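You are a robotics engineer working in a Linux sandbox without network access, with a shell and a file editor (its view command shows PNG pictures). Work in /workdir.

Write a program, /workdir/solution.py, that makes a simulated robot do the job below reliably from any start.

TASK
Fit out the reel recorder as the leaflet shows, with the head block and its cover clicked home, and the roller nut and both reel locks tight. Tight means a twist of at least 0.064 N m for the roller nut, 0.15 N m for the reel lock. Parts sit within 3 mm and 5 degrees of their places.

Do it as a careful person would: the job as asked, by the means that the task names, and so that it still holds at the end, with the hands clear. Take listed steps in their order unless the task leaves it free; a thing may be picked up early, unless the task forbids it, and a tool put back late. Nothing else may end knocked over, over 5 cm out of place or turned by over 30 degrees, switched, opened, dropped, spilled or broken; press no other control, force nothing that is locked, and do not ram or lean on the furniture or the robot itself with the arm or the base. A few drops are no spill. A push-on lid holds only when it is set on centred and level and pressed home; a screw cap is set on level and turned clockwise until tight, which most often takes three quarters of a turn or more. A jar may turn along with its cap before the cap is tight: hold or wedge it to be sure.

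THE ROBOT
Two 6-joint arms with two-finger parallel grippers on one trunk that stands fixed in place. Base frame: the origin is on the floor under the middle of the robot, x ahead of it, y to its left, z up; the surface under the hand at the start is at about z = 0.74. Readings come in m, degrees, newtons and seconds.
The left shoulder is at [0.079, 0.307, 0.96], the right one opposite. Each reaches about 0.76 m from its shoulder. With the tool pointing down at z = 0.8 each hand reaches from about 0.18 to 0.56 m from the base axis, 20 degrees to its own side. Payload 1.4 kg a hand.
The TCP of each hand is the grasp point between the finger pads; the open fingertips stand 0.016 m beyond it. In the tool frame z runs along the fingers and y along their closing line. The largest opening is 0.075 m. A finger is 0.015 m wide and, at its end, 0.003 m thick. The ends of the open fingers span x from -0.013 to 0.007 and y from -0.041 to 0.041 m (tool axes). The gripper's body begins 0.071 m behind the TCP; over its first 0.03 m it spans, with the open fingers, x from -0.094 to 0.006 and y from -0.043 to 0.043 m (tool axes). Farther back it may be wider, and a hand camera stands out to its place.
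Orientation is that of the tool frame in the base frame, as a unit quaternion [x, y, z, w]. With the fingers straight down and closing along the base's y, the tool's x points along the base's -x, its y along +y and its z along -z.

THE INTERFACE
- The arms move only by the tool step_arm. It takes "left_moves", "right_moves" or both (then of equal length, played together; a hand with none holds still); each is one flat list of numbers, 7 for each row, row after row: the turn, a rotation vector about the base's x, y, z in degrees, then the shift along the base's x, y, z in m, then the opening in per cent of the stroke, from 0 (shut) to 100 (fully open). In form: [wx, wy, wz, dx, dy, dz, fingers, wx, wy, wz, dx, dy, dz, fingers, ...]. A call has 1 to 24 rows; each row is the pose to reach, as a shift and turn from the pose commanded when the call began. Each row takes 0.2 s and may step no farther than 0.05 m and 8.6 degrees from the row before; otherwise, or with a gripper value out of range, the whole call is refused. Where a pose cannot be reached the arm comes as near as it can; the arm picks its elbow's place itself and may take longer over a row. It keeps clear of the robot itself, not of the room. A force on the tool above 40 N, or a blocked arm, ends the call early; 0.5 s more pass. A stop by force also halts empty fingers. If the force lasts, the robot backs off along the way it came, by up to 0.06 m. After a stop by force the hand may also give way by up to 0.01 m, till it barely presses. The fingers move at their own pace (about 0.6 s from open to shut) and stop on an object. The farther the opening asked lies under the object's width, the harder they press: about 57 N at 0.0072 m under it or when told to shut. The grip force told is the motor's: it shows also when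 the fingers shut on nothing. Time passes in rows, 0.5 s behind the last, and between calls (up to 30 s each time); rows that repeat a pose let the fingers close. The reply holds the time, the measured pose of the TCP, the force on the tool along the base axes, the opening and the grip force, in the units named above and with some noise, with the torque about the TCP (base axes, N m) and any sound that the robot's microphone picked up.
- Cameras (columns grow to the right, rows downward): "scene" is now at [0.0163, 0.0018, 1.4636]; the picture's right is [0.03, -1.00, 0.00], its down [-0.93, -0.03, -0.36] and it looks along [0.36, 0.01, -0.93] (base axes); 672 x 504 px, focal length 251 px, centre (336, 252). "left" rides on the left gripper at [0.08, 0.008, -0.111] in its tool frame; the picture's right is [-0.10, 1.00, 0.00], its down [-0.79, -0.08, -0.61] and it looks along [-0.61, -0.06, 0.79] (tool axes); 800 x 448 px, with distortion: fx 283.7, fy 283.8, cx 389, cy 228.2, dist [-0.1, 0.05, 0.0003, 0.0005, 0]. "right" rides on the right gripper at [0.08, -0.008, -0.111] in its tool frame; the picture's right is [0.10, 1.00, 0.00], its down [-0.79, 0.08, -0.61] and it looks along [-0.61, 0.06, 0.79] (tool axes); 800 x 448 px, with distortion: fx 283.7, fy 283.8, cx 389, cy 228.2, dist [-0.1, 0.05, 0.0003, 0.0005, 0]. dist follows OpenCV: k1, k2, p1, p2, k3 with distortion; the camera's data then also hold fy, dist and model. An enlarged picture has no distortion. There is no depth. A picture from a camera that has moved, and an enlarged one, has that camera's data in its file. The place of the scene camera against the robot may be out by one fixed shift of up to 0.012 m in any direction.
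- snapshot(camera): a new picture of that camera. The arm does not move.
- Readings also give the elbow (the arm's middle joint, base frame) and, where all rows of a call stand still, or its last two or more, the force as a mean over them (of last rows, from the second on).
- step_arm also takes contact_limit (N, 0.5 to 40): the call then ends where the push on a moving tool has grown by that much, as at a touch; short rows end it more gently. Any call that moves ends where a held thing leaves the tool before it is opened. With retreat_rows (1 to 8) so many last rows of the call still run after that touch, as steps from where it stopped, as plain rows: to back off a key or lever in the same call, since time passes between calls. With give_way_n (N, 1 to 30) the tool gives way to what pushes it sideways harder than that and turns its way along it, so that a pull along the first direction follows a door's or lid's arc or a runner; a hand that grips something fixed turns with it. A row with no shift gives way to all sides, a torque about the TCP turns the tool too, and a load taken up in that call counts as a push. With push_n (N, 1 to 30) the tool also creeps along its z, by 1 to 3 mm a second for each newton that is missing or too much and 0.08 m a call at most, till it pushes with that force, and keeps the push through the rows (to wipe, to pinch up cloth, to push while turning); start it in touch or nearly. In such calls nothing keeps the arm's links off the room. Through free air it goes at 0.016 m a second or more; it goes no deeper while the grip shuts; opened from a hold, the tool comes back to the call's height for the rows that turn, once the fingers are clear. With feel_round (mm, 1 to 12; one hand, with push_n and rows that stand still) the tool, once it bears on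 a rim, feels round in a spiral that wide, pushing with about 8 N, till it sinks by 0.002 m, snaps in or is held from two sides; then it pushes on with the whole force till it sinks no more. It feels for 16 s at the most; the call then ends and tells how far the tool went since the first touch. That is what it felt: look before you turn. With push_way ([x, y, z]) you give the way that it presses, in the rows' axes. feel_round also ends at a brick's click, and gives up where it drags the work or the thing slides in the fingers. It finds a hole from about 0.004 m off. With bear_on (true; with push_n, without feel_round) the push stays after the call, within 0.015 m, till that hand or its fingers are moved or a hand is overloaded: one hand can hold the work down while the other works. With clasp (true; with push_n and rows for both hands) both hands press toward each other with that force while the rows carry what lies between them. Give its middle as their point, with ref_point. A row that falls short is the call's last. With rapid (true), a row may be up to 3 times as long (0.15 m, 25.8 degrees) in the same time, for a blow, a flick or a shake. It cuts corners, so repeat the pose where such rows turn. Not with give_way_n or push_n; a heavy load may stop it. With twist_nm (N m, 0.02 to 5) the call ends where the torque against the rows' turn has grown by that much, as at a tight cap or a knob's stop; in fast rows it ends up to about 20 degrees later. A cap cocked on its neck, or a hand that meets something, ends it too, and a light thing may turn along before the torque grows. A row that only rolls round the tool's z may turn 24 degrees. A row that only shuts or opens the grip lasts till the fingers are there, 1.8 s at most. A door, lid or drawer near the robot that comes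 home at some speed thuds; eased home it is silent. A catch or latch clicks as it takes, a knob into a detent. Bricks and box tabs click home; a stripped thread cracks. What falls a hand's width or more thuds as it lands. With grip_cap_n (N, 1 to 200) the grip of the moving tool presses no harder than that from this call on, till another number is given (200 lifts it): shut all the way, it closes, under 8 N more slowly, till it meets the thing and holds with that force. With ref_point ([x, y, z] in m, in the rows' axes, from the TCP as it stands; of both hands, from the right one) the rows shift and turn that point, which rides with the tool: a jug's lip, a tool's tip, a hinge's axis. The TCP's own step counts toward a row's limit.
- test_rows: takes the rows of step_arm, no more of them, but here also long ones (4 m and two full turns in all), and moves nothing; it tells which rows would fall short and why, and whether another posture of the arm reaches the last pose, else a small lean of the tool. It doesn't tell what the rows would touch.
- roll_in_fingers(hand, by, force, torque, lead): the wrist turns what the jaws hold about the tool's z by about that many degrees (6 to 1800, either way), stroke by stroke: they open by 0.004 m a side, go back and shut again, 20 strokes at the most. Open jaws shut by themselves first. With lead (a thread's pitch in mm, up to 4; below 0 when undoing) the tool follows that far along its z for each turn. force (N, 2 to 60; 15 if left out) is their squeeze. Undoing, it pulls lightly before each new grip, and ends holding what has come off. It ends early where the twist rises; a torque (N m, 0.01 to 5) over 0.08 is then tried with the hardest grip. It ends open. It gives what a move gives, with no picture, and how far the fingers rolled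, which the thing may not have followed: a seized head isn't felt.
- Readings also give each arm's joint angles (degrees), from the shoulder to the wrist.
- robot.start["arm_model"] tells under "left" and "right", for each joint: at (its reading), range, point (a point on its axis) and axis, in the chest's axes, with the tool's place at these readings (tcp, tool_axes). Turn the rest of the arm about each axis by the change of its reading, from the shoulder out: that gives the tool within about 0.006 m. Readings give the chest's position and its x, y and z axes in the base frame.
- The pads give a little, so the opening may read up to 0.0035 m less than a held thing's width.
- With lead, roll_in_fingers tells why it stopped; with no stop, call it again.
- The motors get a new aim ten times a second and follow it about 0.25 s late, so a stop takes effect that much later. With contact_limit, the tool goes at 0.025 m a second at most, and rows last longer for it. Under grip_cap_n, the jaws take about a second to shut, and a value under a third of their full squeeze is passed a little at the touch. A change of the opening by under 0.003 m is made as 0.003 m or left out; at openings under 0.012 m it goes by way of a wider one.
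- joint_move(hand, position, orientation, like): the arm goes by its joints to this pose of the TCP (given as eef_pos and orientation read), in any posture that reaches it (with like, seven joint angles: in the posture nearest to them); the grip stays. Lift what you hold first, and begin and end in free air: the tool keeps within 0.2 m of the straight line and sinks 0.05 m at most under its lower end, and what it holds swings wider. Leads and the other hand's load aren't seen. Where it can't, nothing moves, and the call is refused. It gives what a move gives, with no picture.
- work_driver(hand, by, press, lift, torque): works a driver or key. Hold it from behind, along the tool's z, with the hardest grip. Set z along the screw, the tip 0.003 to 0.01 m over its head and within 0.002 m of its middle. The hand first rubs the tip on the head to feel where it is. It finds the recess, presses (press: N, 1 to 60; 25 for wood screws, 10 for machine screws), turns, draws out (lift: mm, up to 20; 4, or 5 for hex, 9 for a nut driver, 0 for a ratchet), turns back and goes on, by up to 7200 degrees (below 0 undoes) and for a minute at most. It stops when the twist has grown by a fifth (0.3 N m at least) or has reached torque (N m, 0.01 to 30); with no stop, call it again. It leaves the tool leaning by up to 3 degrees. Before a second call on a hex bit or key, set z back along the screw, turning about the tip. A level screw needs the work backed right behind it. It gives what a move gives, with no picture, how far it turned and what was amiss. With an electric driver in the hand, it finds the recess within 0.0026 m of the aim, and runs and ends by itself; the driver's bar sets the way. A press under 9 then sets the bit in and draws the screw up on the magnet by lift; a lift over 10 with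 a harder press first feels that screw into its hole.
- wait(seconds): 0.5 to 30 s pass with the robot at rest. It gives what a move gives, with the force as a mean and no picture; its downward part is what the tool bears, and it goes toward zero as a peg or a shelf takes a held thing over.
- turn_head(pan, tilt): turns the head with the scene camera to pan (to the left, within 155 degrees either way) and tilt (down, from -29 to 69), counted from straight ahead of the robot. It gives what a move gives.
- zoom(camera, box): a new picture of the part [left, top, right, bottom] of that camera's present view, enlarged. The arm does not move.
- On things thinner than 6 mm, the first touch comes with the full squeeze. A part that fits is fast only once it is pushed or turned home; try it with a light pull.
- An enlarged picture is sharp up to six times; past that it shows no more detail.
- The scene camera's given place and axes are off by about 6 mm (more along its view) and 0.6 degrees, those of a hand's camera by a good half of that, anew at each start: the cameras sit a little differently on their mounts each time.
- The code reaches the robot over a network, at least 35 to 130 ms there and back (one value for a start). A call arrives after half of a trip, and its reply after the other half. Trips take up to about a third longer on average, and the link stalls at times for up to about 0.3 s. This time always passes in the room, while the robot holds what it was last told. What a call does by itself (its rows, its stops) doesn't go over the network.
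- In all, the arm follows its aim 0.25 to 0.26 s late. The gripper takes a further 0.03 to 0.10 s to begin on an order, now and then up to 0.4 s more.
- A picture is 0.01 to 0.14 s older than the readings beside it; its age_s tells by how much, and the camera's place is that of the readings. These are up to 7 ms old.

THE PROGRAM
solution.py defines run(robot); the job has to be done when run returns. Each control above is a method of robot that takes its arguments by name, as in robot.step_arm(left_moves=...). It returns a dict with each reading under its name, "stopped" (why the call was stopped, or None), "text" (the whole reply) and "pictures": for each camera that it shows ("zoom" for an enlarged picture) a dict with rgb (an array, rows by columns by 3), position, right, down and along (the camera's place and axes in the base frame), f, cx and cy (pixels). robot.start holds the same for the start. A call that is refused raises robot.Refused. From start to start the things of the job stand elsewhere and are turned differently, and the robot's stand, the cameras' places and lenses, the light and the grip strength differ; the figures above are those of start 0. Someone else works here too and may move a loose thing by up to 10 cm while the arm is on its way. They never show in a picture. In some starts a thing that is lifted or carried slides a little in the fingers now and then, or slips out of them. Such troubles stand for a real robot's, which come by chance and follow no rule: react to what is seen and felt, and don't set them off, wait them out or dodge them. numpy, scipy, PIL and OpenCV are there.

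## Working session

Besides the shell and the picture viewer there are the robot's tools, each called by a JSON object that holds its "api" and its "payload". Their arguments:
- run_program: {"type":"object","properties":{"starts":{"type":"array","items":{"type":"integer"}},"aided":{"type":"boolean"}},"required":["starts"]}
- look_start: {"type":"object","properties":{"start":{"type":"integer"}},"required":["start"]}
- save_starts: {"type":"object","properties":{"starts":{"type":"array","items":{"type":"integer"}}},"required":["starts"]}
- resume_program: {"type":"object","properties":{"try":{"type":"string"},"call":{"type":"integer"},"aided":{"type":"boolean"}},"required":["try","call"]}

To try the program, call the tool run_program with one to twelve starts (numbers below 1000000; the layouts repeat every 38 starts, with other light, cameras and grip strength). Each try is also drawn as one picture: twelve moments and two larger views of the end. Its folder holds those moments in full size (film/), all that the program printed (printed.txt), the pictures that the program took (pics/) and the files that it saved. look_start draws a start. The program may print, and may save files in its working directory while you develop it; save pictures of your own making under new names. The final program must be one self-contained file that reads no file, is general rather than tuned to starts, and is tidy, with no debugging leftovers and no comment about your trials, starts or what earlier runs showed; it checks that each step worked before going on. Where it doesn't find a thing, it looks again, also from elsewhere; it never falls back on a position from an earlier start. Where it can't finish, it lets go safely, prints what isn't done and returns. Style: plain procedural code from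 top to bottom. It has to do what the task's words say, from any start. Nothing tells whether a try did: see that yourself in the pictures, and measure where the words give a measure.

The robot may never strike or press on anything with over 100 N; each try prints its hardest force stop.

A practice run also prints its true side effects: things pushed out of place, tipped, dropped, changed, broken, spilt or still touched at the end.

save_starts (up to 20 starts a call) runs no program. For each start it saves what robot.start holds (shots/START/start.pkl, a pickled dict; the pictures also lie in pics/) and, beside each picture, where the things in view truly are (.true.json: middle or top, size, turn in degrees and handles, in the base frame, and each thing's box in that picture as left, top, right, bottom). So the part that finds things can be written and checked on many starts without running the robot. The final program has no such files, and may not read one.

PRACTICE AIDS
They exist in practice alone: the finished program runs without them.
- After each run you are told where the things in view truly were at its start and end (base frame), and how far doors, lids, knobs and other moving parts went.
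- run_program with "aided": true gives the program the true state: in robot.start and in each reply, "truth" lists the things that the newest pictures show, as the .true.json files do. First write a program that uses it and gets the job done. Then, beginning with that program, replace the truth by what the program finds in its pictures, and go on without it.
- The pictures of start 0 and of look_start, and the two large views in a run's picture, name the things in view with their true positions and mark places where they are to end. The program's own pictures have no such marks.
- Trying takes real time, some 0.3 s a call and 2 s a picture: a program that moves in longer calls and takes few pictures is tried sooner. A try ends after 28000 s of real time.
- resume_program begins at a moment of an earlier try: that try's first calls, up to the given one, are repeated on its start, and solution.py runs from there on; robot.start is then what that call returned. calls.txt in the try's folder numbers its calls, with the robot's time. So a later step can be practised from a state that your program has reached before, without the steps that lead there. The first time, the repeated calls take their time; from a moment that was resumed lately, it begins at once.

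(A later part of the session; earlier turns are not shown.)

View /workdir/tmp/m.png

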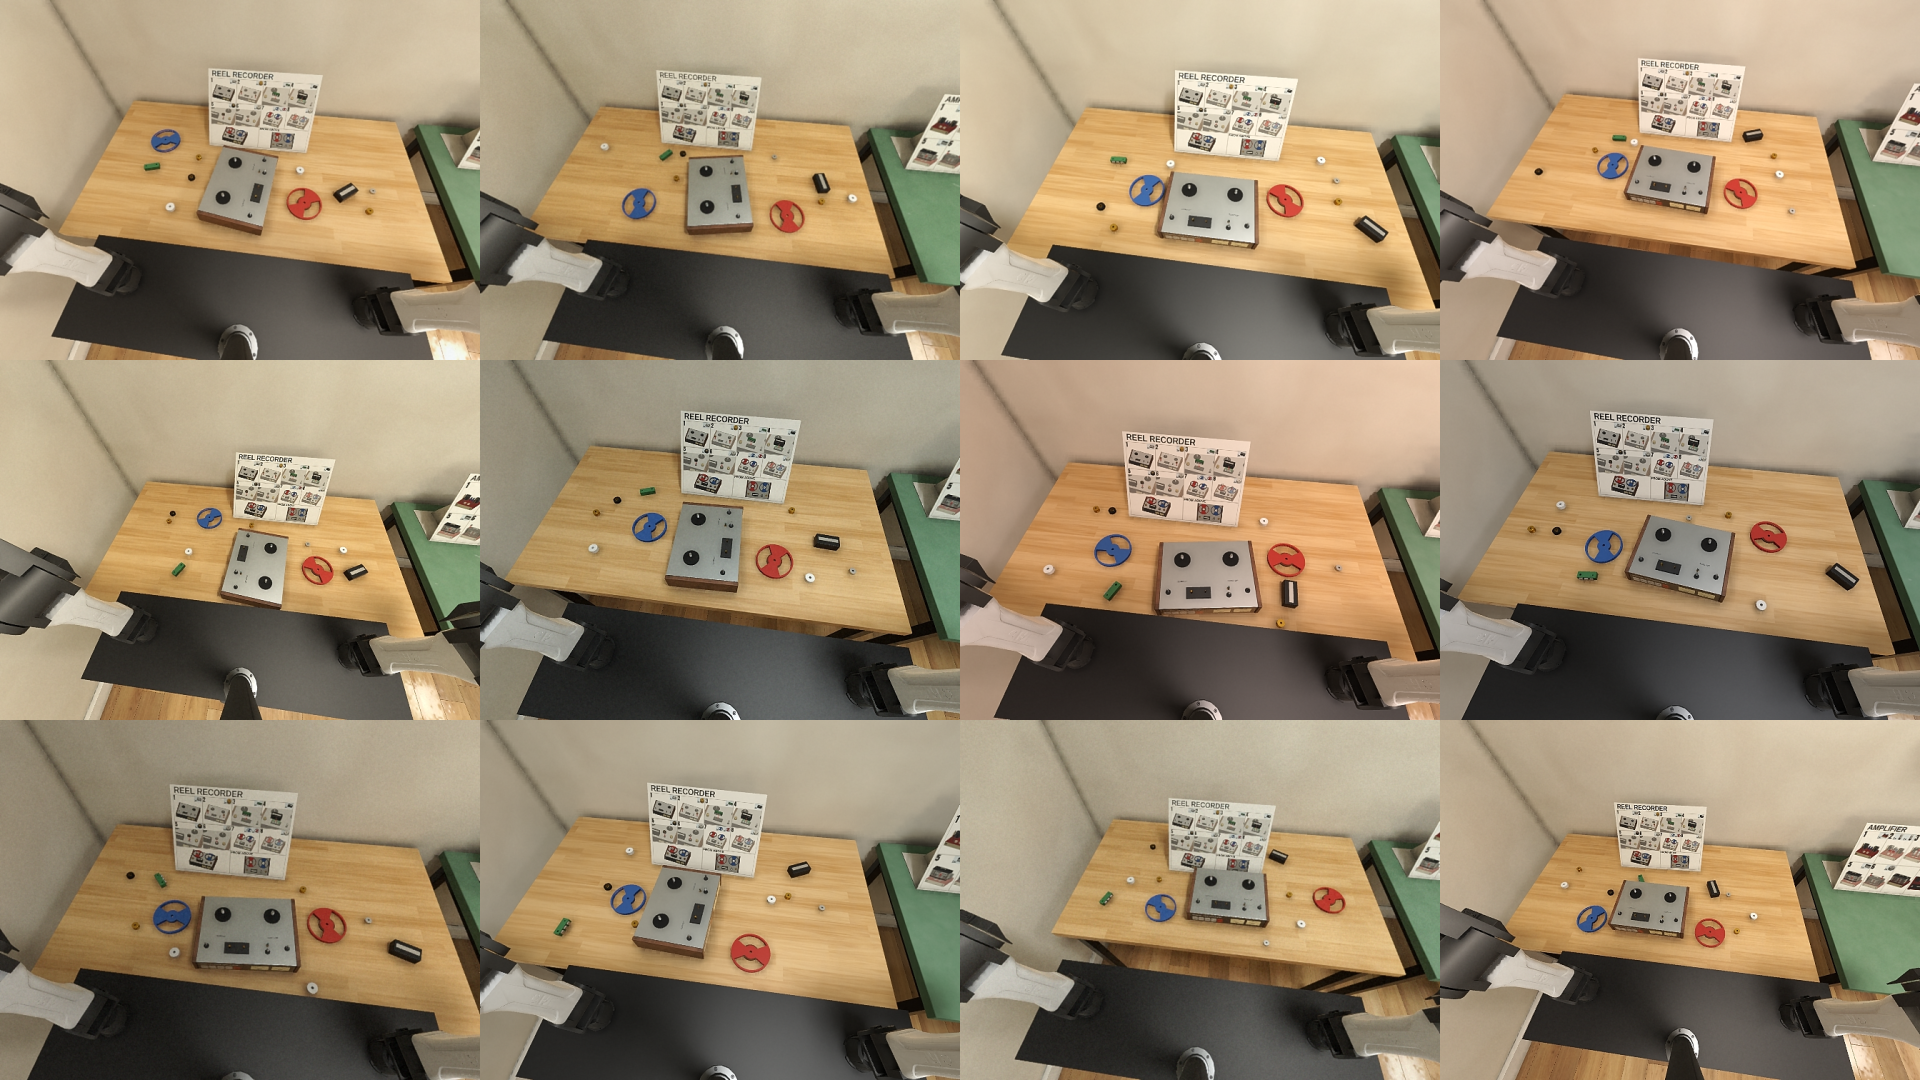

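```bash
cd /workdir && ls && wc -l src/*.py exp1.py exp2.py devlib.txt dev.py && cat src/a_geometry.py src/b_shapes.py src/c_vision.py
```

```text
__pycache__
build.py
core.py
dev.py
devlib.txt
exp1.py
exp2.py
kin0.py
lib0.py
mc.py
mont.py
pfit.py
pics
runs
shots
solution.py
src
start0
tmp
vis0.py
   79 src/a_geometry.py
  126 src/b_shapes.py
  179 src/c_vision.py
   99 src/d_arm.py
  126 src/e_motion.py
   91 src/f_looking.py
  189 src/g_planning.py
   83 exp1.py
   86 exp2.py
   48 devlib.txt
   27 dev.py
 1133 total
import itertools
import math
from types import SimpleNamespace

import cv2
import numpy as np
from scipy.ndimage import map_coordinates
from scipy.optimize import least_squares
from scipy.spatial import ConvexHull
from scipy.spatial.transform import Rotation

MM = 0.001
DEG = math.pi / 180
HANDS = ("left", "right")
JOINT_AXES = (2, 1, 1, 1, 0, 2)
JOINT_SCATTER = np.array([0.13, 0.2, 0.25, 0.17, 0.13, 0.13]) * DEG
JOINT_STIFFNESS = np.array([80, 80, 80, 20, 10, 10])
STROKE = 0.075
LEAST_BEND = 10 * DEG
RELAY_COST = 7.0
inv = np.linalg.inv
norm = np.linalg.norm


# ---------------------------------------------------------------- poses (4 x 4)

def frame(rotation=None, place=None):
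    pose = np.eye(4)
    if rotation is not None:
        pose[:3, :3] = rotation
    if place is not None:
        pose[:3, 3] = place
    return pose


def shift(x, y, z):
    return frame(place=[x, y, z])


def turn(axis, angle):
    return frame(Rotation.from_euler(axis, angle).as_matrix())


def apply(pose, points):
    return np.asarray(points) @ pose[:3, :3].T + pose[:3, 3]


def from_twist(twist):
    return frame(Rotation.from_rotvec(twist[3:]).as_matrix(), twist[:3])


def to_twist(pose):
    return np.r_[pose[:3, 3], Rotation.from_matrix(pose[:3, :3]).as_rotvec()]


def gap(start, end):
    """The shift and the turn, in base axes, that lead from one pose to another."""
    spin = Rotation.from_matrix(end[:3, :3] @ start[:3, :3].T).as_rotvec()
    return np.r_[end[:3, 3] - start[:3, 3], spin]


def moved(pose, step):
    return frame(Rotation.from_rotvec(step[3:]).as_matrix() @ pose[:3, :3], pose[:3, 3] + step[:3])


def heading(pose):
    return math.atan2(pose[1, 0], pose[0, 0])


def lean(pose):
    return math.acos(min(1.0, pose[2, 2]))


def wrap(angle, period=2 * math.pi):
    return (angle + period / 2) % period - period / 2


def upright(x, y, z, yaw=0.0):
    return shift(x, y, z) @ turn("z", yaw)


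# ---------------------------------------------------------------- shapes (given in mm)
# A shape is a list of convex solids and flat loops.  "dark" is +1 where an outline is darker
# inside than outside, -1 where it is lighter, 0 where any change of colour will do, and None
# for a solid that only hides other things.

def circle(x, y, radius, z, count=36, first=0.0, last=360.0):
    angles = np.linspace(first, last, count, endpoint=last - first < 360) * DEG
    return np.c_[x + radius * np.cos(angles), y + radius * np.sin(angles), np.full(count, z)]


def rectangle(x, y, half_x, half_y, z):
    return np.array([[x + a * half_x, y + b * half_y, z] for a, b in ((-1, -1), (1, -1), (1, 1), (-1, 1))], float)


def solid(corners, dark=0):
    points = np.vstack(corners) * MM
    planes = np.unique(ConvexHull(points).equations.round(7), axis=0)
    return SimpleNamespace(points=points, planes=planes, dark=dark, closed=True)


def loop(points, dark=0, closed=True):
    """An edge on a face that looks up; its inside lies to the left of its run."""
    return SimpleNamespace(points=np.array(points, float) * MM, planes=None, dark=dark, closed=closed)


def drum(x, y, profile, dark=0, count=36):
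    return solid([circle(x, y, radius, z, count) for radius, z in profile], dark)


def slab(x, y, half_x, half_y, bottom, top, dark=0, bevel=0.0):
    corners = [rectangle(x, y, half_x, half_y, bottom), rectangle(x, y, half_x, half_y, top - bevel)]
    return solid(corners + [rectangle(x, y, half_x - bevel, half_y - bevel, top)], dark)


def placed(shape, pose, hidden=False):
    """The shape in another frame; if hidden, only what it covers up."""
    result = []
    for piece in shape:
        if piece.planes is None and hidden:
            continue
        planes = None if piece.planes is None else piece.planes @ inv(pose)
        result.append(SimpleNamespace(points=apply(pose, piece.points), planes=planes,
                                      dark=None if hidden else piece.dark, closed=piece.closed))
    return result


def post(x, y, radius, bottom, top):
    return drum(x, y, [(radius + 0.3, bottom), (radius + 0.3, top)], None, 10)


LEAFLET_SIZE, LEAFLET_HEIGHT = (0.420, 0.297), 0.265
DECK_HEIGHT = 0.070
POSTS = ((-77, 43, 6, 31), (77, 43, 6, 31), (-77, 43, 26, 6), (77, 43, 26, 6), (-117, -62, 5, 24), (117, -62, 5, 24),
         (61, -74, 5, 27), (61, -54, 4, 17), (-48, -66, 5, 18), (-8, -66, 5, 18))
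DECK = [
    loop([(141, -104, 0), (141, 104, 0)], -1, False), loop([(-141, 104, 0), (-141, -104, 0)], -1, False),
    loop([(135, 110, 0), (-135, 110, 0)], -1, False), loop([(-135, -110, 0), (135, -110, 0)], -1, False),
    slab(-28, -66, 36, 17, 0, 6, 1, 1), post(-48, -66, 3, 6, 18), post(-8, -66, 2, 6, 18),
    post(61, -74, 3, 4, 27), post(61, -54, 3.5, 0, 17),
    *(drum(x, 43, [(25.9, 0), (25.9, 5), (24.9, 6)], 1) for x in (-77, 77)),
    *(post(x, 43, 4, 6, 31) for x in (-77, 77)),
    *(drum(x, y, [(7.9, 0), (7.9, 3), (6.9, 4)], 1, 24) for x, y in ((-117, -62), (117, -62), (61, -74))),
    *(post(x, -62, 3, 4, 24) for x in (-117, 117)),
]


def reel_shape():
    shape = [loop(circle(0, 0, 63.5, 12, 72)), loop(circle(0, 0, 4.2, 12, 20)), drum(0, 0, [(22.5, 0), (22.5, 12)], None, 20)]
    for middle in (0, 180):
        window = np.vstack([circle(0, 0, 57.5, 12, 20, middle - 53, middle + 53), circle(0, 0, 22.5, 12, 12, middle - 48, middle + 48)[::-1]])
        blade = np.vstack([circle(0, 0, 63, 12, 6, middle + 53, middle + 127), circle(0, 0, 22, 12, 2, middle + 48, middle + 132)])
        shape += [loop(window), solid([blade, blade - [0, 0, 12]], None)]
    return shape


def kind(shape, half_x, half_y, height, period, grips):
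    """Period: the turn after which the part looks the same.  Grips: (heading of the closing line, width)."""
    return SimpleNamespace(shape=shape, half=np.array([half_x, half_y]) * MM, height=height * MM, period=period * DEG,
                           grips=[(angle * DEG, width * MM) for angle, width in grips])


KINDS = {
    "guide roller": kind([drum(0, 0, [(11.25, 0), (11.25, 3.3)]), drum(0, 0, [(9.6, 2), (9.6, 13)], None, 16), drum(0, 0, [(11.25, 11.9), (11.25, 16)]),
                          loop(circle(0, 0, 3.2, 16, 20))], 11, 11, 16, 0, [(0, 22)]),
    "pinch roller": kind([drum(0, 0, [(14.35, 0), (14.35, 12)], 1), loop(circle(0, 0, 6.75, 12, 24), -1), loop(circle(0, 0, 3.3, 12, 20))],
                         14, 14, 12, 0, [(0, 28)]),
    "roller nut": kind([drum(0, 0, [(10.45, 0), (10.45, 13.5)]), loop(circle(0, 0, 10.25, 14)), loop(circle(0, 0, 3.3, 14, 20))],
                       10, 10, 14, 0, [(0, 20)]),
    "reel lock": kind([drum(0, 0, [(14.75, 0), (14.75, 17.5)]), loop(circle(0, 0, 14.4, 18), -1), loop(circle(0, 0, 4.25, 18, 20), 1)],
                      14.4, 14.4, 18, 0, [(0, 28.5)]),
    "head block": kind([slab(0, 1.6, 30, 10.4, 0, 18.5), loop(rectangle(0, 1.6, 30, 10.4, 18.5)),
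                        loop(circle(-20, 0, 3.33, 18.5, 20), 1), loop(circle(20, 0, 2.35, 18.5, 16), 1),
                        slab(0, -11, 23, 3, 3, 16, None)], 30, 14, 18.5, 360, [(90, 26), (0, 60)]),
    "head cover": kind([slab(0, 0, 39.5, 20.5, 0, 32, 1), loop(rectangle(0, 0, 34, 6.25, 32), -1)], 39.5, 20.5, 32, 180, [(90, 41)]),
    "red reel": kind(reel_shape(), 63.5, 63.5, 12, 180, [(0, 47)]),
    "blue reel": kind(reel_shape(), 63.5, 63.5, 12, 180, [(0, 45)]),
}

# A finger's cross-sections from its tip: z, front x, back x, thickness.
FINGER = ((16, 6, -4.6, 1.9), (14.5, 7, -7.5, 2.4), (-9.8, 7, -25, 6.6), (-30, 7, -38.4, 14.6), (-70, 7, -90, 30))


def finger_piece(side, opening, levels, spare, dark):
    corners = [(x, side * (opening / MM / 2 + y), z + spare) for z, front, back, thick in levels
               for x in (front + spare, back - spare) for y in (-spare, thick + spare)]
    return solid([corners], dark)


def finger_shape(opening):
    return [finger_piece(side, opening, *piece) for side in (-1, 1) for piece in ((FINGER[:3], 0, 1), (FINGER[2:], 1, None))]


def hand_shape(opening):
    """What fingers and gripper body hide, in the tool frame."""
    fingers = [finger_piece(side, opening, levels, 0.8, None) for side in (-1, 1) for levels in (FINGER[:3], FINGER[2:])]
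    return fingers + [slab(-44, 0, 56, 52, -130, -66, None)]


# The leaflet's steps: kind, seat on the deck (mm), top of the pin that it goes over (mm), thread pitch (mm), twist (N m).
STEPS = (("guide roller", (-117, -62, 4), 24, 0, 0), ("guide roller", (117, -62, 4), 24, 0, 0),
         ("head block", (-28, -66, 6), 18, 0, 0), ("head cover", (-28, -66, 0), 24.5, 0, 0),
         ("pinch roller", (61, -74, 4), 27, 0, 0), ("roller nut", (61, -74, 16), 27, 1.0, 0.064),
         ("red reel", (-77, 43, 6), 31, 0, 0), ("blue reel", (77, 43, 6), 31, 0, 0),
         ("reel lock", (-77, 43, 18), 31, 1.25, 0.15), ("reel lock", (77, 43, 18), 31, 1.25, 0.15))


# ---------------------------------------------------------------- pictures

def prepare(picture):
    """A picture with its camera's pose and its colours on a scale that light does not change."""
    axes = np.array([picture["right"], picture["down"], picture["along"]], float).T
    rgb = np.asarray(picture["rgb"], np.float32)
    return SimpleNamespace(
        pose=frame(Rotation.from_matrix(axes).as_matrix(), picture["position"]),
        focal=np.array([picture["f"], picture.get("fy", picture["f"])]),
        centre=np.array([picture["cx"], picture["cy"]]) - 0.5, dist=picture.get("dist"),
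        size=np.array(rgb.shape[1::-1]), rgb=cv2.GaussianBlur(rgb, (0, 0), 0.8))


def pixels(view, points):
    """Where points, given in the camera's frame, show in the picture."""
    flat = points[..., :2] / np.maximum(points[..., 2:], 0.005)
    if view.dist is not None:
        k1, k2, p1, p2 = view.dist[:4]
        x, y = flat[..., 0], flat[..., 1]
        r2 = x * x + y * y
        scale = 1 + k1 * r2 + k2 * r2 * r2
        flat = np.stack([x * scale + 2 * p1 * x * y + p2 * (r2 + 2 * x * x),
                         y * scale + p1 * (r2 + 2 * y * y) + 2 * p2 * x * y], -1)
    return flat * view.focal + view.centre


def colours_at(image, spots):
    spots = np.asarray(spots, np.float32)
    return cv2.remap(image, spots[..., 0], spots[..., 1], cv2.INTER_LINEAR, borderMode=cv2.BORDER_REPLICATE)


def covered(points, eye, shape):
    """Which points lie behind a solid of the shape, seen from the eye."""
    hidden = np.zeros(len(points), bool)
    rays = points - eye
    reach = 1 - 0.6 * MM / norm(rays, axis=1)
    for piece in shape:
        if piece.planes is None:
            continue
        rate = rays @ piece.planes[:, :3].T
        height = piece.planes[:, :3] @ eye + piece.planes[:, 3] + 0.1 * MM
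        crossing = -height / np.where(np.abs(rate) < 1e-12, 1e-12, rate)
        enters = np.where(rate < 0, crossing, 0).max(1)
        leaves = np.where(rate >= 0, crossing, 9).min(1)
        hidden |= enters < np.minimum(leaves, reach)
    return hidden


def outline(view, shape, pose, blockers=(), spacing=4.0):
    """Points on the visible edges of a shape, with their pixels and outward normals.

    The pose leads from the shape's frame to the camera's; blockers are in the camera's frame.
    """
    eye = inv(pose)[:3, 3]
    starts, ends, dark = [], [], []
    for piece in shape:
        seen = apply(pose, piece.points)
        if piece.dark is None or seen[:, 2].max() < 0.03:
            continue
        ring = piece.points
        if piece.planes is not None:
            if seen[:, 2].min() < 0.01:
                continue
            flat = (seen[:, :2] / seen[:, 2:] * 1000).astype(np.float32)
            ring = ring[cv2.convexHull(flat, clockwise=True, returnPoints=False).ravel()]
        count = len(ring) - (not piece.closed)
        starts.append(ring[:count])
        ends.append(np.roll(ring, -1, 0)[:count])
        dark.append(np.full(count, piece.dark))
    if not starts:
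        return SimpleNamespace(points=np.zeros((0, 3)), spots=np.zeros((0, 2)), normals=np.zeros((0, 2)), dark=np.zeros(0))
    starts, ends, dark = np.vstack(starts), np.vstack(ends), np.concatenate(dark)
    depth = np.maximum(norm((starts + ends) / 2 - eye, axis=1), 0.08)
    total = np.r_[0, np.cumsum(norm(ends - starts, axis=1) * view.focal[0] / depth)]
    marks = np.arange(spacing / 2, total[-1], spacing)
    index = np.searchsorted(total, marks) - 1
    runs = (ends - starts)[index]
    points = starts[index] + runs * ((marks - total[index]) / np.diff(total)[index])[:, None]
    seen = apply(pose, points)
    spots = pixels(view, seen)
    along = pixels(view, apply(pose, points + runs * 0.001)) - spots
    normals = np.c_[-along[:, 1], along[:, 0]] / (norm(along, axis=1)[:, None] + 1e-12)
    keep = (seen[:, 2] > 0.03) & (spots > 3).all(1) & (spots < view.size - 4).all(1)
    keep[keep] = ~covered(points[keep], eye, shape) & ~covered(seen[keep], np.zeros(3), blockers)
    return SimpleNamespace(points=points[keep], spots=spots[keep], normals=normals[keep], dark=dark[index][keep])


def edge_strength(inner, outer, dark):
    """How much two colours differ, in the sense that is expected."""
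    change = (outer - inner) / ((outer + inner) / 2 + 25)
    level = (outer.min(-1) - inner.min(-1)) / ((outer.min(-1) + inner.min(-1)) / 2 + 25)
    tint = change - change.mean(-1, keepdims=True)
    either = np.sqrt((change ** 2).mean(-1) + 3 * (tint ** 2).mean(-1))
    return np.where(dark == 0, either, level * dark)


def find_edges(view, edge, reach):
    """For each outline point: the offset along its normal to the best edge, and its strength."""
    steps = np.arange(-math.ceil(reach) - 2, math.ceil(reach) + 2.1, 0.5)
    lines = edge.spots[:, None] + edge.normals[:, None] * steps[None, :, None]
    sideways = edge.normals[:, None, ::-1] * [1, -1]
    profile = sum(colours_at(view.rgb, lines + k * sideways) for k in (-1, 0, 1)) / 3
    inner, outer, steps = profile[:, :-4], profile[:, 4:], steps[2:-2]
    strength = edge_strength(inner, outer, edge.dark[:, None])
    slope = np.where(edge.dark[:, None] == 0, norm(outer - inner, axis=2), (outer.min(2) - inner.min(2)) * edge.dark[:, None])
    peak = (slope[:, 1:-1] >= slope[:, :-2]) & (slope[:, 1:-1] > slope[:, 2:])
    merit = np.tanh(strength[:, 1:-1] / 0.25) * np.exp(-0.7 * (steps[1:-1] / reach) ** 2) * peak
    best = merit.argmax(1) + 1
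    rows = np.arange(len(best))
    before, here, after = (slope[rows, best + k] for k in (-1, 0, 1))
    fine = np.clip(0.5 * (before - after) / np.minimum(before - 2 * here + after, -1e-6), -1, 1)
    return steps[best] + 0.5 * fine, np.where(merit.max(1) > 0, strength[rows, best], 0)


def refine(views, shape, pose, spread, blockers=(), reaches=(6, 4, 2.5, 1.5, 1.0), prior=None):
    """Fits a shape's pose in the camera's frame to the edges in views taken from one place.

    Spread is how far (shift, turn; in the shape's axes) it may lie from the prior; reaches are
    the search lengths in thousandths of a radian times four, about one plain pixel each.
    """
    prior = pose if prior is None else prior
    nudges = [from_twist(1e-5 * unit) for unit in np.eye(6)]
    share = count = 0
    information = np.diag(1 / np.square(spread))
    for reach in reaches:
        found = []
        for view in views:
            edge = outline(view, shape, pose, blockers)
            if len(edge.points):
                span = max(1.5, reach * view.focal[0] / 284)
                offsets, strength = find_edges(view, edge, span)
                goals = edge.spots + edge.normals * offsets[:, None]
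                found.append((view, edge, goals, np.tanh(strength / 0.15) * (strength > 0.04), span))
        if not found:
            return SimpleNamespace(pose=pose, share=0.0, count=0, doubt=np.array(spread))
        for _ in range(4):
            information = np.diag(1 / np.square(spread))
            pull = -information @ to_twist(inv(prior) @ pose)
            good = count = 0
            for view, edge, goals, trust, span in found:
                misses = [((goals - pixels(view, apply(pose @ nudge, edge.points))) * edge.normals).sum(1)
                          for nudge in [np.eye(4)] + nudges]
                slopes = (misses[0][:, None] - np.array(misses[1:]).T) / 1e-5
                width = max(0.6, span / 3)
                weights = trust / (1 + (misses[0] / width) ** 2) ** 2 / (2 * width) ** 2
                information = information + slopes.T @ (slopes * weights[:, None])
                pull = pull + slopes.T @ (weights * misses[0])
                good += ((np.abs(misses[0]) < 0.8 + view.focal[0] / 1200) & (trust > 0)).sum()
                count += len(trust)
            pose = pose @ from_twist(np.linalg.solve(information, pull))
        share = good / count
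    return SimpleNamespace(pose=pose, share=share, count=count, doubt=np.sqrt(np.diag(inv(information))))


def scan(view, shape, pose, reach, step, yaws=(0.0,), blockers=(), keep=3):
    """Slides and turns a shape in its own plane; gives the poses whose outline fits best."""
    ticks = np.arange(-reach, reach + step / 2, step)
    grid = np.stack([*np.meshgrid(ticks, ticks), np.zeros((len(ticks),) * 2)], -1).reshape(-1, 3)
    half = max(1.0, 0.7 * step * view.focal[0] / norm(pose[:3, 3]))
    smooth = cv2.GaussianBlur(view.rgb, (0, 0), 0.6 * half)
    results = []
    for yaw in yaws:
        turned = pose @ turn("z", yaw)
        edge = outline(view, shape, turned, blockers, 2.0)
        if len(edge.points) < 8:
            continue
        pick = np.linspace(0, len(edge.points) - 1, min(120, len(edge.points))).astype(int)
        spots = pixels(view, apply(turned, edge.points[pick])[None] + (grid @ pose[:3, :3].T)[:, None])
        reach_out = edge.normals[pick] * half
        strength = edge_strength(colours_at(smooth, spots - reach_out), colours_at(smooth, spots + reach_out), edge.dark[pick])
        inside = (spots > 0).all(2) & (spots < view.size).all(2)
        score = (np.tanh(strength / 0.3) * inside).mean(1).reshape(len(ticks), -1).astype(np.float32)
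        peaks = np.flatnonzero(score >= cv2.dilate(score, np.ones((5, 5), np.uint8)))
        for index in peaks[np.argsort(-score.ravel()[peaks])[:keep]]:
            results.append((score.ravel()[index], pose @ shift(*grid[index]) @ turn("z", yaw)))
    results.sort(key=lambda result: -result[0])
    return [result[1] for result in results[:keep]]
```

```bash
cd /workdir && cat src/d_arm.py src/e_motion.py
```

```text
# ---------------------------------------------------------------- the arms' geometry
# Six angles describe an arm: swing, shoulder, elbow, wrist pitch, wrist side tilt and roll.

def axis_turns(axis, angles):
    first, second = (axis + 1) % 3, (axis + 2) % 3
    poses = np.zeros(np.shape(angles) + (4, 4))
    poses[..., axis, axis] = poses[..., 3, 3] = 1
    poses[..., first, first] = poses[..., second, second] = np.cos(angles)
    poses[..., second, first], poses[..., first, second] = np.sin(angles), -np.sin(angles)
    return poses


def joint_frames(arm, angles):
    """The frames of the six joints and of the tool, for one set of angles or many."""
    out, upper, fore, wrist = arm.lengths
    links = (arm.base, (out, 0, 0), (0, 0, upper), (0, 0, fore), (0, 0, wrist), (0, 0, 0))
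    pose, frames = np.eye(4), []
    for index, (link, axis) in enumerate(zip(links, JOINT_AXES)):
        pose = pose @ shift(*link) @ axis_turns(axis, np.asarray(angles)[..., index])
        frames.append(pose)
    return frames + [pose @ shift(*arm.tip)]


def forward(arm, angles):
    return joint_frames(arm, angles)[-1]


def inverse(arm, poses, least_bend=0.0):
    """The angles for one tool pose or many; the elbow bends the least where a pose is too far."""
    out, upper, fore, wrist = arm.lengths
    centre = poses[..., :3, 3] - poses[..., :3, :3] @ arm.tip - arm.base
    swing = np.arctan2(centre[..., 1], centre[..., 0])
    local = axis_turns(2, -swing) @ poses
    pitch = np.arctan2(local[..., 0, 2], local[..., 2, 2]) % (2 * math.pi)
    far = np.hypot(centre[..., 0], centre[..., 1]) - out - wrist * np.sin(pitch)
    high = centre[..., 2] - wrist * np.cos(pitch)
    elbow = np.arccos(np.clip((far ** 2 + high ** 2 - upper ** 2 - fore ** 2) / (2 * upper * fore), -1, math.cos(least_bend)))
    shoulder = np.arctan2(far, high) - np.arctan2(fore * np.sin(elbow), upper + fore * np.cos(elbow))
    side = -np.arcsin(np.clip(local[..., 1, 2], -1, 1))
    roll = np.arctan2(local[..., 1, 0], local[..., 1, 1])
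    return np.stack([swing, shoulder, elbow, pitch - shoulder - elbow, side, roll], -1)


def read_pose(reply, hand):
    return frame(Rotation.from_quat(reply[f"{hand}_orientation"]).as_matrix(), reply[f"{hand}_eef_pos"])


def make_arm(start, hand):
    model = start["arm_model"][hand]
    points, axes, ranges, readings = (np.delete(model[key], 2, 0) for key in ("point", "axis", "range", "at"))
    wrist = points[4] + axes[4] * ((points[5] - points[4]) @ axes[4])
    arm = SimpleNamespace(
        hand=hand, base=np.array(start["chest position"]) + [*points[0, :2], points[1, 2]],
        lengths=[norm((points[1] - points[0])[:2]), norm(points[2] - points[1]), norm(points[3] - points[2]), norm(wrist - points[3])],
        tip=np.array(model["tool_axes"]) @ (model["tcp"] - wrist))
    arm.angles = inverse(arm, read_pose(start, hand))
    own_axes = [pose[:3, axis] for pose, axis in zip(joint_frames(arm, arm.angles), JOINT_AXES)]
    arm.scale = np.sign((own_axes * axes).sum(1)) * DEG
    arm.zero = arm.angles - arm.scale * readings
    arm.limits = np.sort(arm.zero + arm.scale * ranges.T, axis=0)
    arm.stuck = np.zeros(6)
    arm.aim, arm.fingers, arm.opening, arm.held = arm.angles.copy(), 100.0, start[f"{hand}_opening"], None
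    arm.offsets, arm.sag = np.zeros(6), np.zeros(3)
    arm.given_mount = inv(read_pose(start, hand)) @ prepare(start["pictures"][hand]).pose
    arm.mount, arm.mount_share = arm.given_mount, 0.0
    return arm


def tool_pose(arm, angles=None):
    """Where the tool truly is, by the present calibration."""
    return shift(*arm.sag) @ forward(arm, (arm.angles if angles is None else angles) + arm.offsets)


def angles_for(arm, poses):
    return inverse(arm, shift(*-arm.sag) @ poses) - arm.offsets


def within_reach(arm, poses, least_bend):
    """Angles for poses that may be too far, and are then fallen short of."""
    angles = inverse(arm, shift(*-arm.sag) @ poses, least_bend + max(0.0, arm.offsets[2])) - arm.offsets
    return np.clip(angles, arm.limits[0] + 2 * DEG, arm.limits[1] - 2 * DEG)


def jacobian(arm, angles, point):
    """How a point that rides with the tool shifts, and how the tool turns, with each joint."""
    frames = joint_frames(arm, angles + arm.offsets)
    axes = np.array([pose[:3, axis] for pose, axis in zip(frames, JOINT_AXES)])
    levers = point - arm.sag - np.array([pose[:3, 3] for pose in frames[:6]])
    return np.vstack([np.cross(axes, levers).T, axes.T])


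def update_angles(arm, angles, pose, doubt):
    """Takes on angles, known so well, after matching them to a pose as the motors read it."""
    sharpness = 1 / np.array([0.05 * MM] * 3 + [0.08 * DEG] * 3)
    slopes = jacobian(arm, angles, tool_pose(arm, angles)[:3, 3]) * sharpness[:, None]
    miss = gap(forward(arm, angles), pose) * sharpness
    arm.angles = angles + np.linalg.solve(slopes.T @ slopes + np.eye(6) / doubt ** 2, slopes.T @ miss)


# ---------------------------------------------------------------- moving
# Each joint trails its aim by its friction, so every aim is set that much ahead.

def lead_for(angles, sense):
    friction = np.array([0.3, 0.85 + 0.75 * abs(math.sin(angles[1])), 0.75, 0.6, 0.6, 0.55])
    return (sense * friction - [0, 0.15, 0.15, 0, 0, 0]) * DEG


def take_readings(job, reply):
    job.reply = reply
    for arm in job.arms:
        angles = arm.zero + arm.scale * np.delete(reply[f"{arm.hand}_joint angles"], 2)
        update_angles(arm, angles, read_pose(reply, arm.hand), 0.06 * DEG)
        arm.opening = reply[f"{arm.hand}_opening"]
    return reply


def rest(job, seconds=0.5):
    return take_readings(job, job.robot.wait(seconds=seconds))


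def row_lengths(arm, path, stride, sweep):
    poses = forward(arm, path)
    steps = np.array([gap(before, after) for before, after in zip(poses, poses[1:])])
    return np.maximum(norm(steps[:, :3], axis=1) / stride, norm(steps[:, 3:], axis=1) / sweep)


def send(job, arm, aims, **options):
    """Plays joint aims as rows, and tells whether they ran to their end."""
    aims = np.vstack([arm.aim, aims])
    pieces = np.maximum(1, np.ceil(row_lengths(arm, aims, 0.045, 8 * DEG))).astype(int)
    aims = np.vstack([np.linspace(aims[k], aims[k + 1], count + 1)[1:] for k, count in enumerate(pieces)])
    for batch in np.array_split(aims, math.ceil(len(aims) / 22)):
        origin = forward(arm, arm.aim)
        steps = [gap(origin, pose) for pose in forward(arm, batch)]
        rows = [float(value) for step in steps for value in (*step[3:] / DEG, *step[:3], arm.fingers)]
        reply = take_readings(job, job.robot.step_arm(**{f"{arm.hand}_moves": rows}, **options))
        arm.aim = batch[-1]
        trace(job, arm, "send", len(batch), options)  # DEV
        if reply["stopped"]:
            for each in job.arms:
                each.aim = each.angles.copy()
            return False
    return True


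def bearing(arm, angles, force):
    """How far the joints' springs must be wound for the finger tips to exert a force."""
    return jacobian(arm, angles, apply(tool_pose(arm, angles), [0, 0, 0.012]))[:3].T @ force / JOINT_STIFFNESS


def follow(job, arm, path, stride=0.035, hold=1, down=0.0, **options):
    """Leads the arm through a list of joint angles and eases it in at the end, bearing down so hard."""
    path = np.vstack([arm.angles, path])
    path = np.vstack([path[:1]] + [np.linspace(before, after, 5)[1:] for before, after in zip(path, path[1:])])
    marks = np.r_[0, np.cumsum(row_lengths(arm, path, stride, min(7 * DEG, stride * 4)) + 1e-9)]
    count = math.ceil(marks[-1])
    stops = marks[-1] / count * np.r_[0.4, np.arange(1, count), count - 0.3, count]
    goals = np.array([np.interp(stops, marks, column) for column in path.T]).T
    anchor, sense, aims = path[0], np.zeros(6), []
    for goal in goals:
        moving = np.abs(goal - anchor) > 0.02 * DEG
        sense, anchor = np.where(moving, np.sign(goal - anchor), sense), np.where(moving, goal, anchor)
        aims.append(goal + lead_for(goal, sense) + arm.stuck * (arm.stuck * sense > 0) + bearing(arm, goal, [0, 0, -down]))
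    done = send(job, arm, aims + aims[-1:] * hold, **options)
    stayed = np.abs(arm.angles - path[0]) < 0.06 * DEG
    arm.stuck = stayed * sense * np.minimum(np.maximum(arm.stuck * sense, 0) + 0.15 * DEG, 0.6 * DEG)
    return done


def straight(job, arm, goal, stride=0.02, **options):
    """Moves the tool along a straight line."""
    here = tool_pose(arm)
    step = gap(here, goal)
    count = math.ceil(norm(step[:3]) / 0.01 + norm(step[3:]) / 0.1) + 1
    poses = np.array([moved(here, step * part) for part in np.linspace(0, 1, count + 1)[1:]])
    return follow(job, arm, within_reach(arm, poses, LEAST_BEND / 2), stride, **options)


def nudge(job, arm, miss, weights, point):
    """Takes out a miss (shift of a point, turn) with the joints that can do it most exactly."""
    slopes, miss = weights @ jacobian(arm, arm.angles, point), weights @ miss
    best = None
    for joints in itertools.product((False, True), repeat=6):
        used = slopes * joints
        change = np.linalg.solve(used.T @ used + np.eye(6) / (8 * DEG) ** 2, used.T @ miss)
        cost = ((used @ change - miss) ** 2).sum() + ((used * JOINT_SCATTER) ** 2).sum()
        if any(joints) and (best is None or cost < best[0]):
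            best = cost, change
    follow(job, arm, [arm.angles + best[1]], 0.01, hold=2)


def settle(job, arm, goal, riding, allowed, slant=(0, 0), tries=8):
    """Brings a frame that rides with the tool to a goal.

    Allowed are the misses across, in height, in tilt and in heading; with a slant, a miss
    across counts from the line that rises at that slant from the goal.
    """
    weights = np.diag(1 / np.array(allowed)[[0, 0, 1, 2, 2, 3]])
    weights[:2, 2] = -np.array(slant) / allowed[0]
    for attempt in range(tries + 1):
        here = tool_pose(arm) @ riding
        miss = gap(here, goal)
        sizes = weights @ miss
        note("  settle", attempt, sizes * np.array(allowed)[[0, 0, 1, 2, 2, 3]] * [1e3, 1e3, 1e3, 57, 57, 57])  # DEV
        if max(norm(sizes[:2]), abs(sizes[2]), norm(sizes[3:5]), abs(sizes[5])) < 1 + attempt / 16:
            return attempt
        if attempt < tries:
            nudge(job, arm, miss, weights, here[:3, 3])
    return tries + 1


def press(job, arm, force, point, rows=4):
    """Bears down with about this force at a point of the tool; the joints' springs give the force."""
    torques = -force * jacobian(arm, arm.angles, apply(tool_pose(arm), point))[2]
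    sense = np.clip(torques / 0.3, -1, 1)
    aim = arm.angles + torques / JOINT_STIFFNESS + lead_for(arm.angles, sense)
    return send(job, arm, list(np.linspace(arm.aim, aim, rows + 1)[1:]) + [aim] * 2)


def grip(job, arm, opening, **options):
    """Sets the fingers and waits for them."""
    arm.fingers = float(np.clip(100 * opening / STROKE, 0, 100))
    send(job, arm, [arm.aim] * 3, **options)
```

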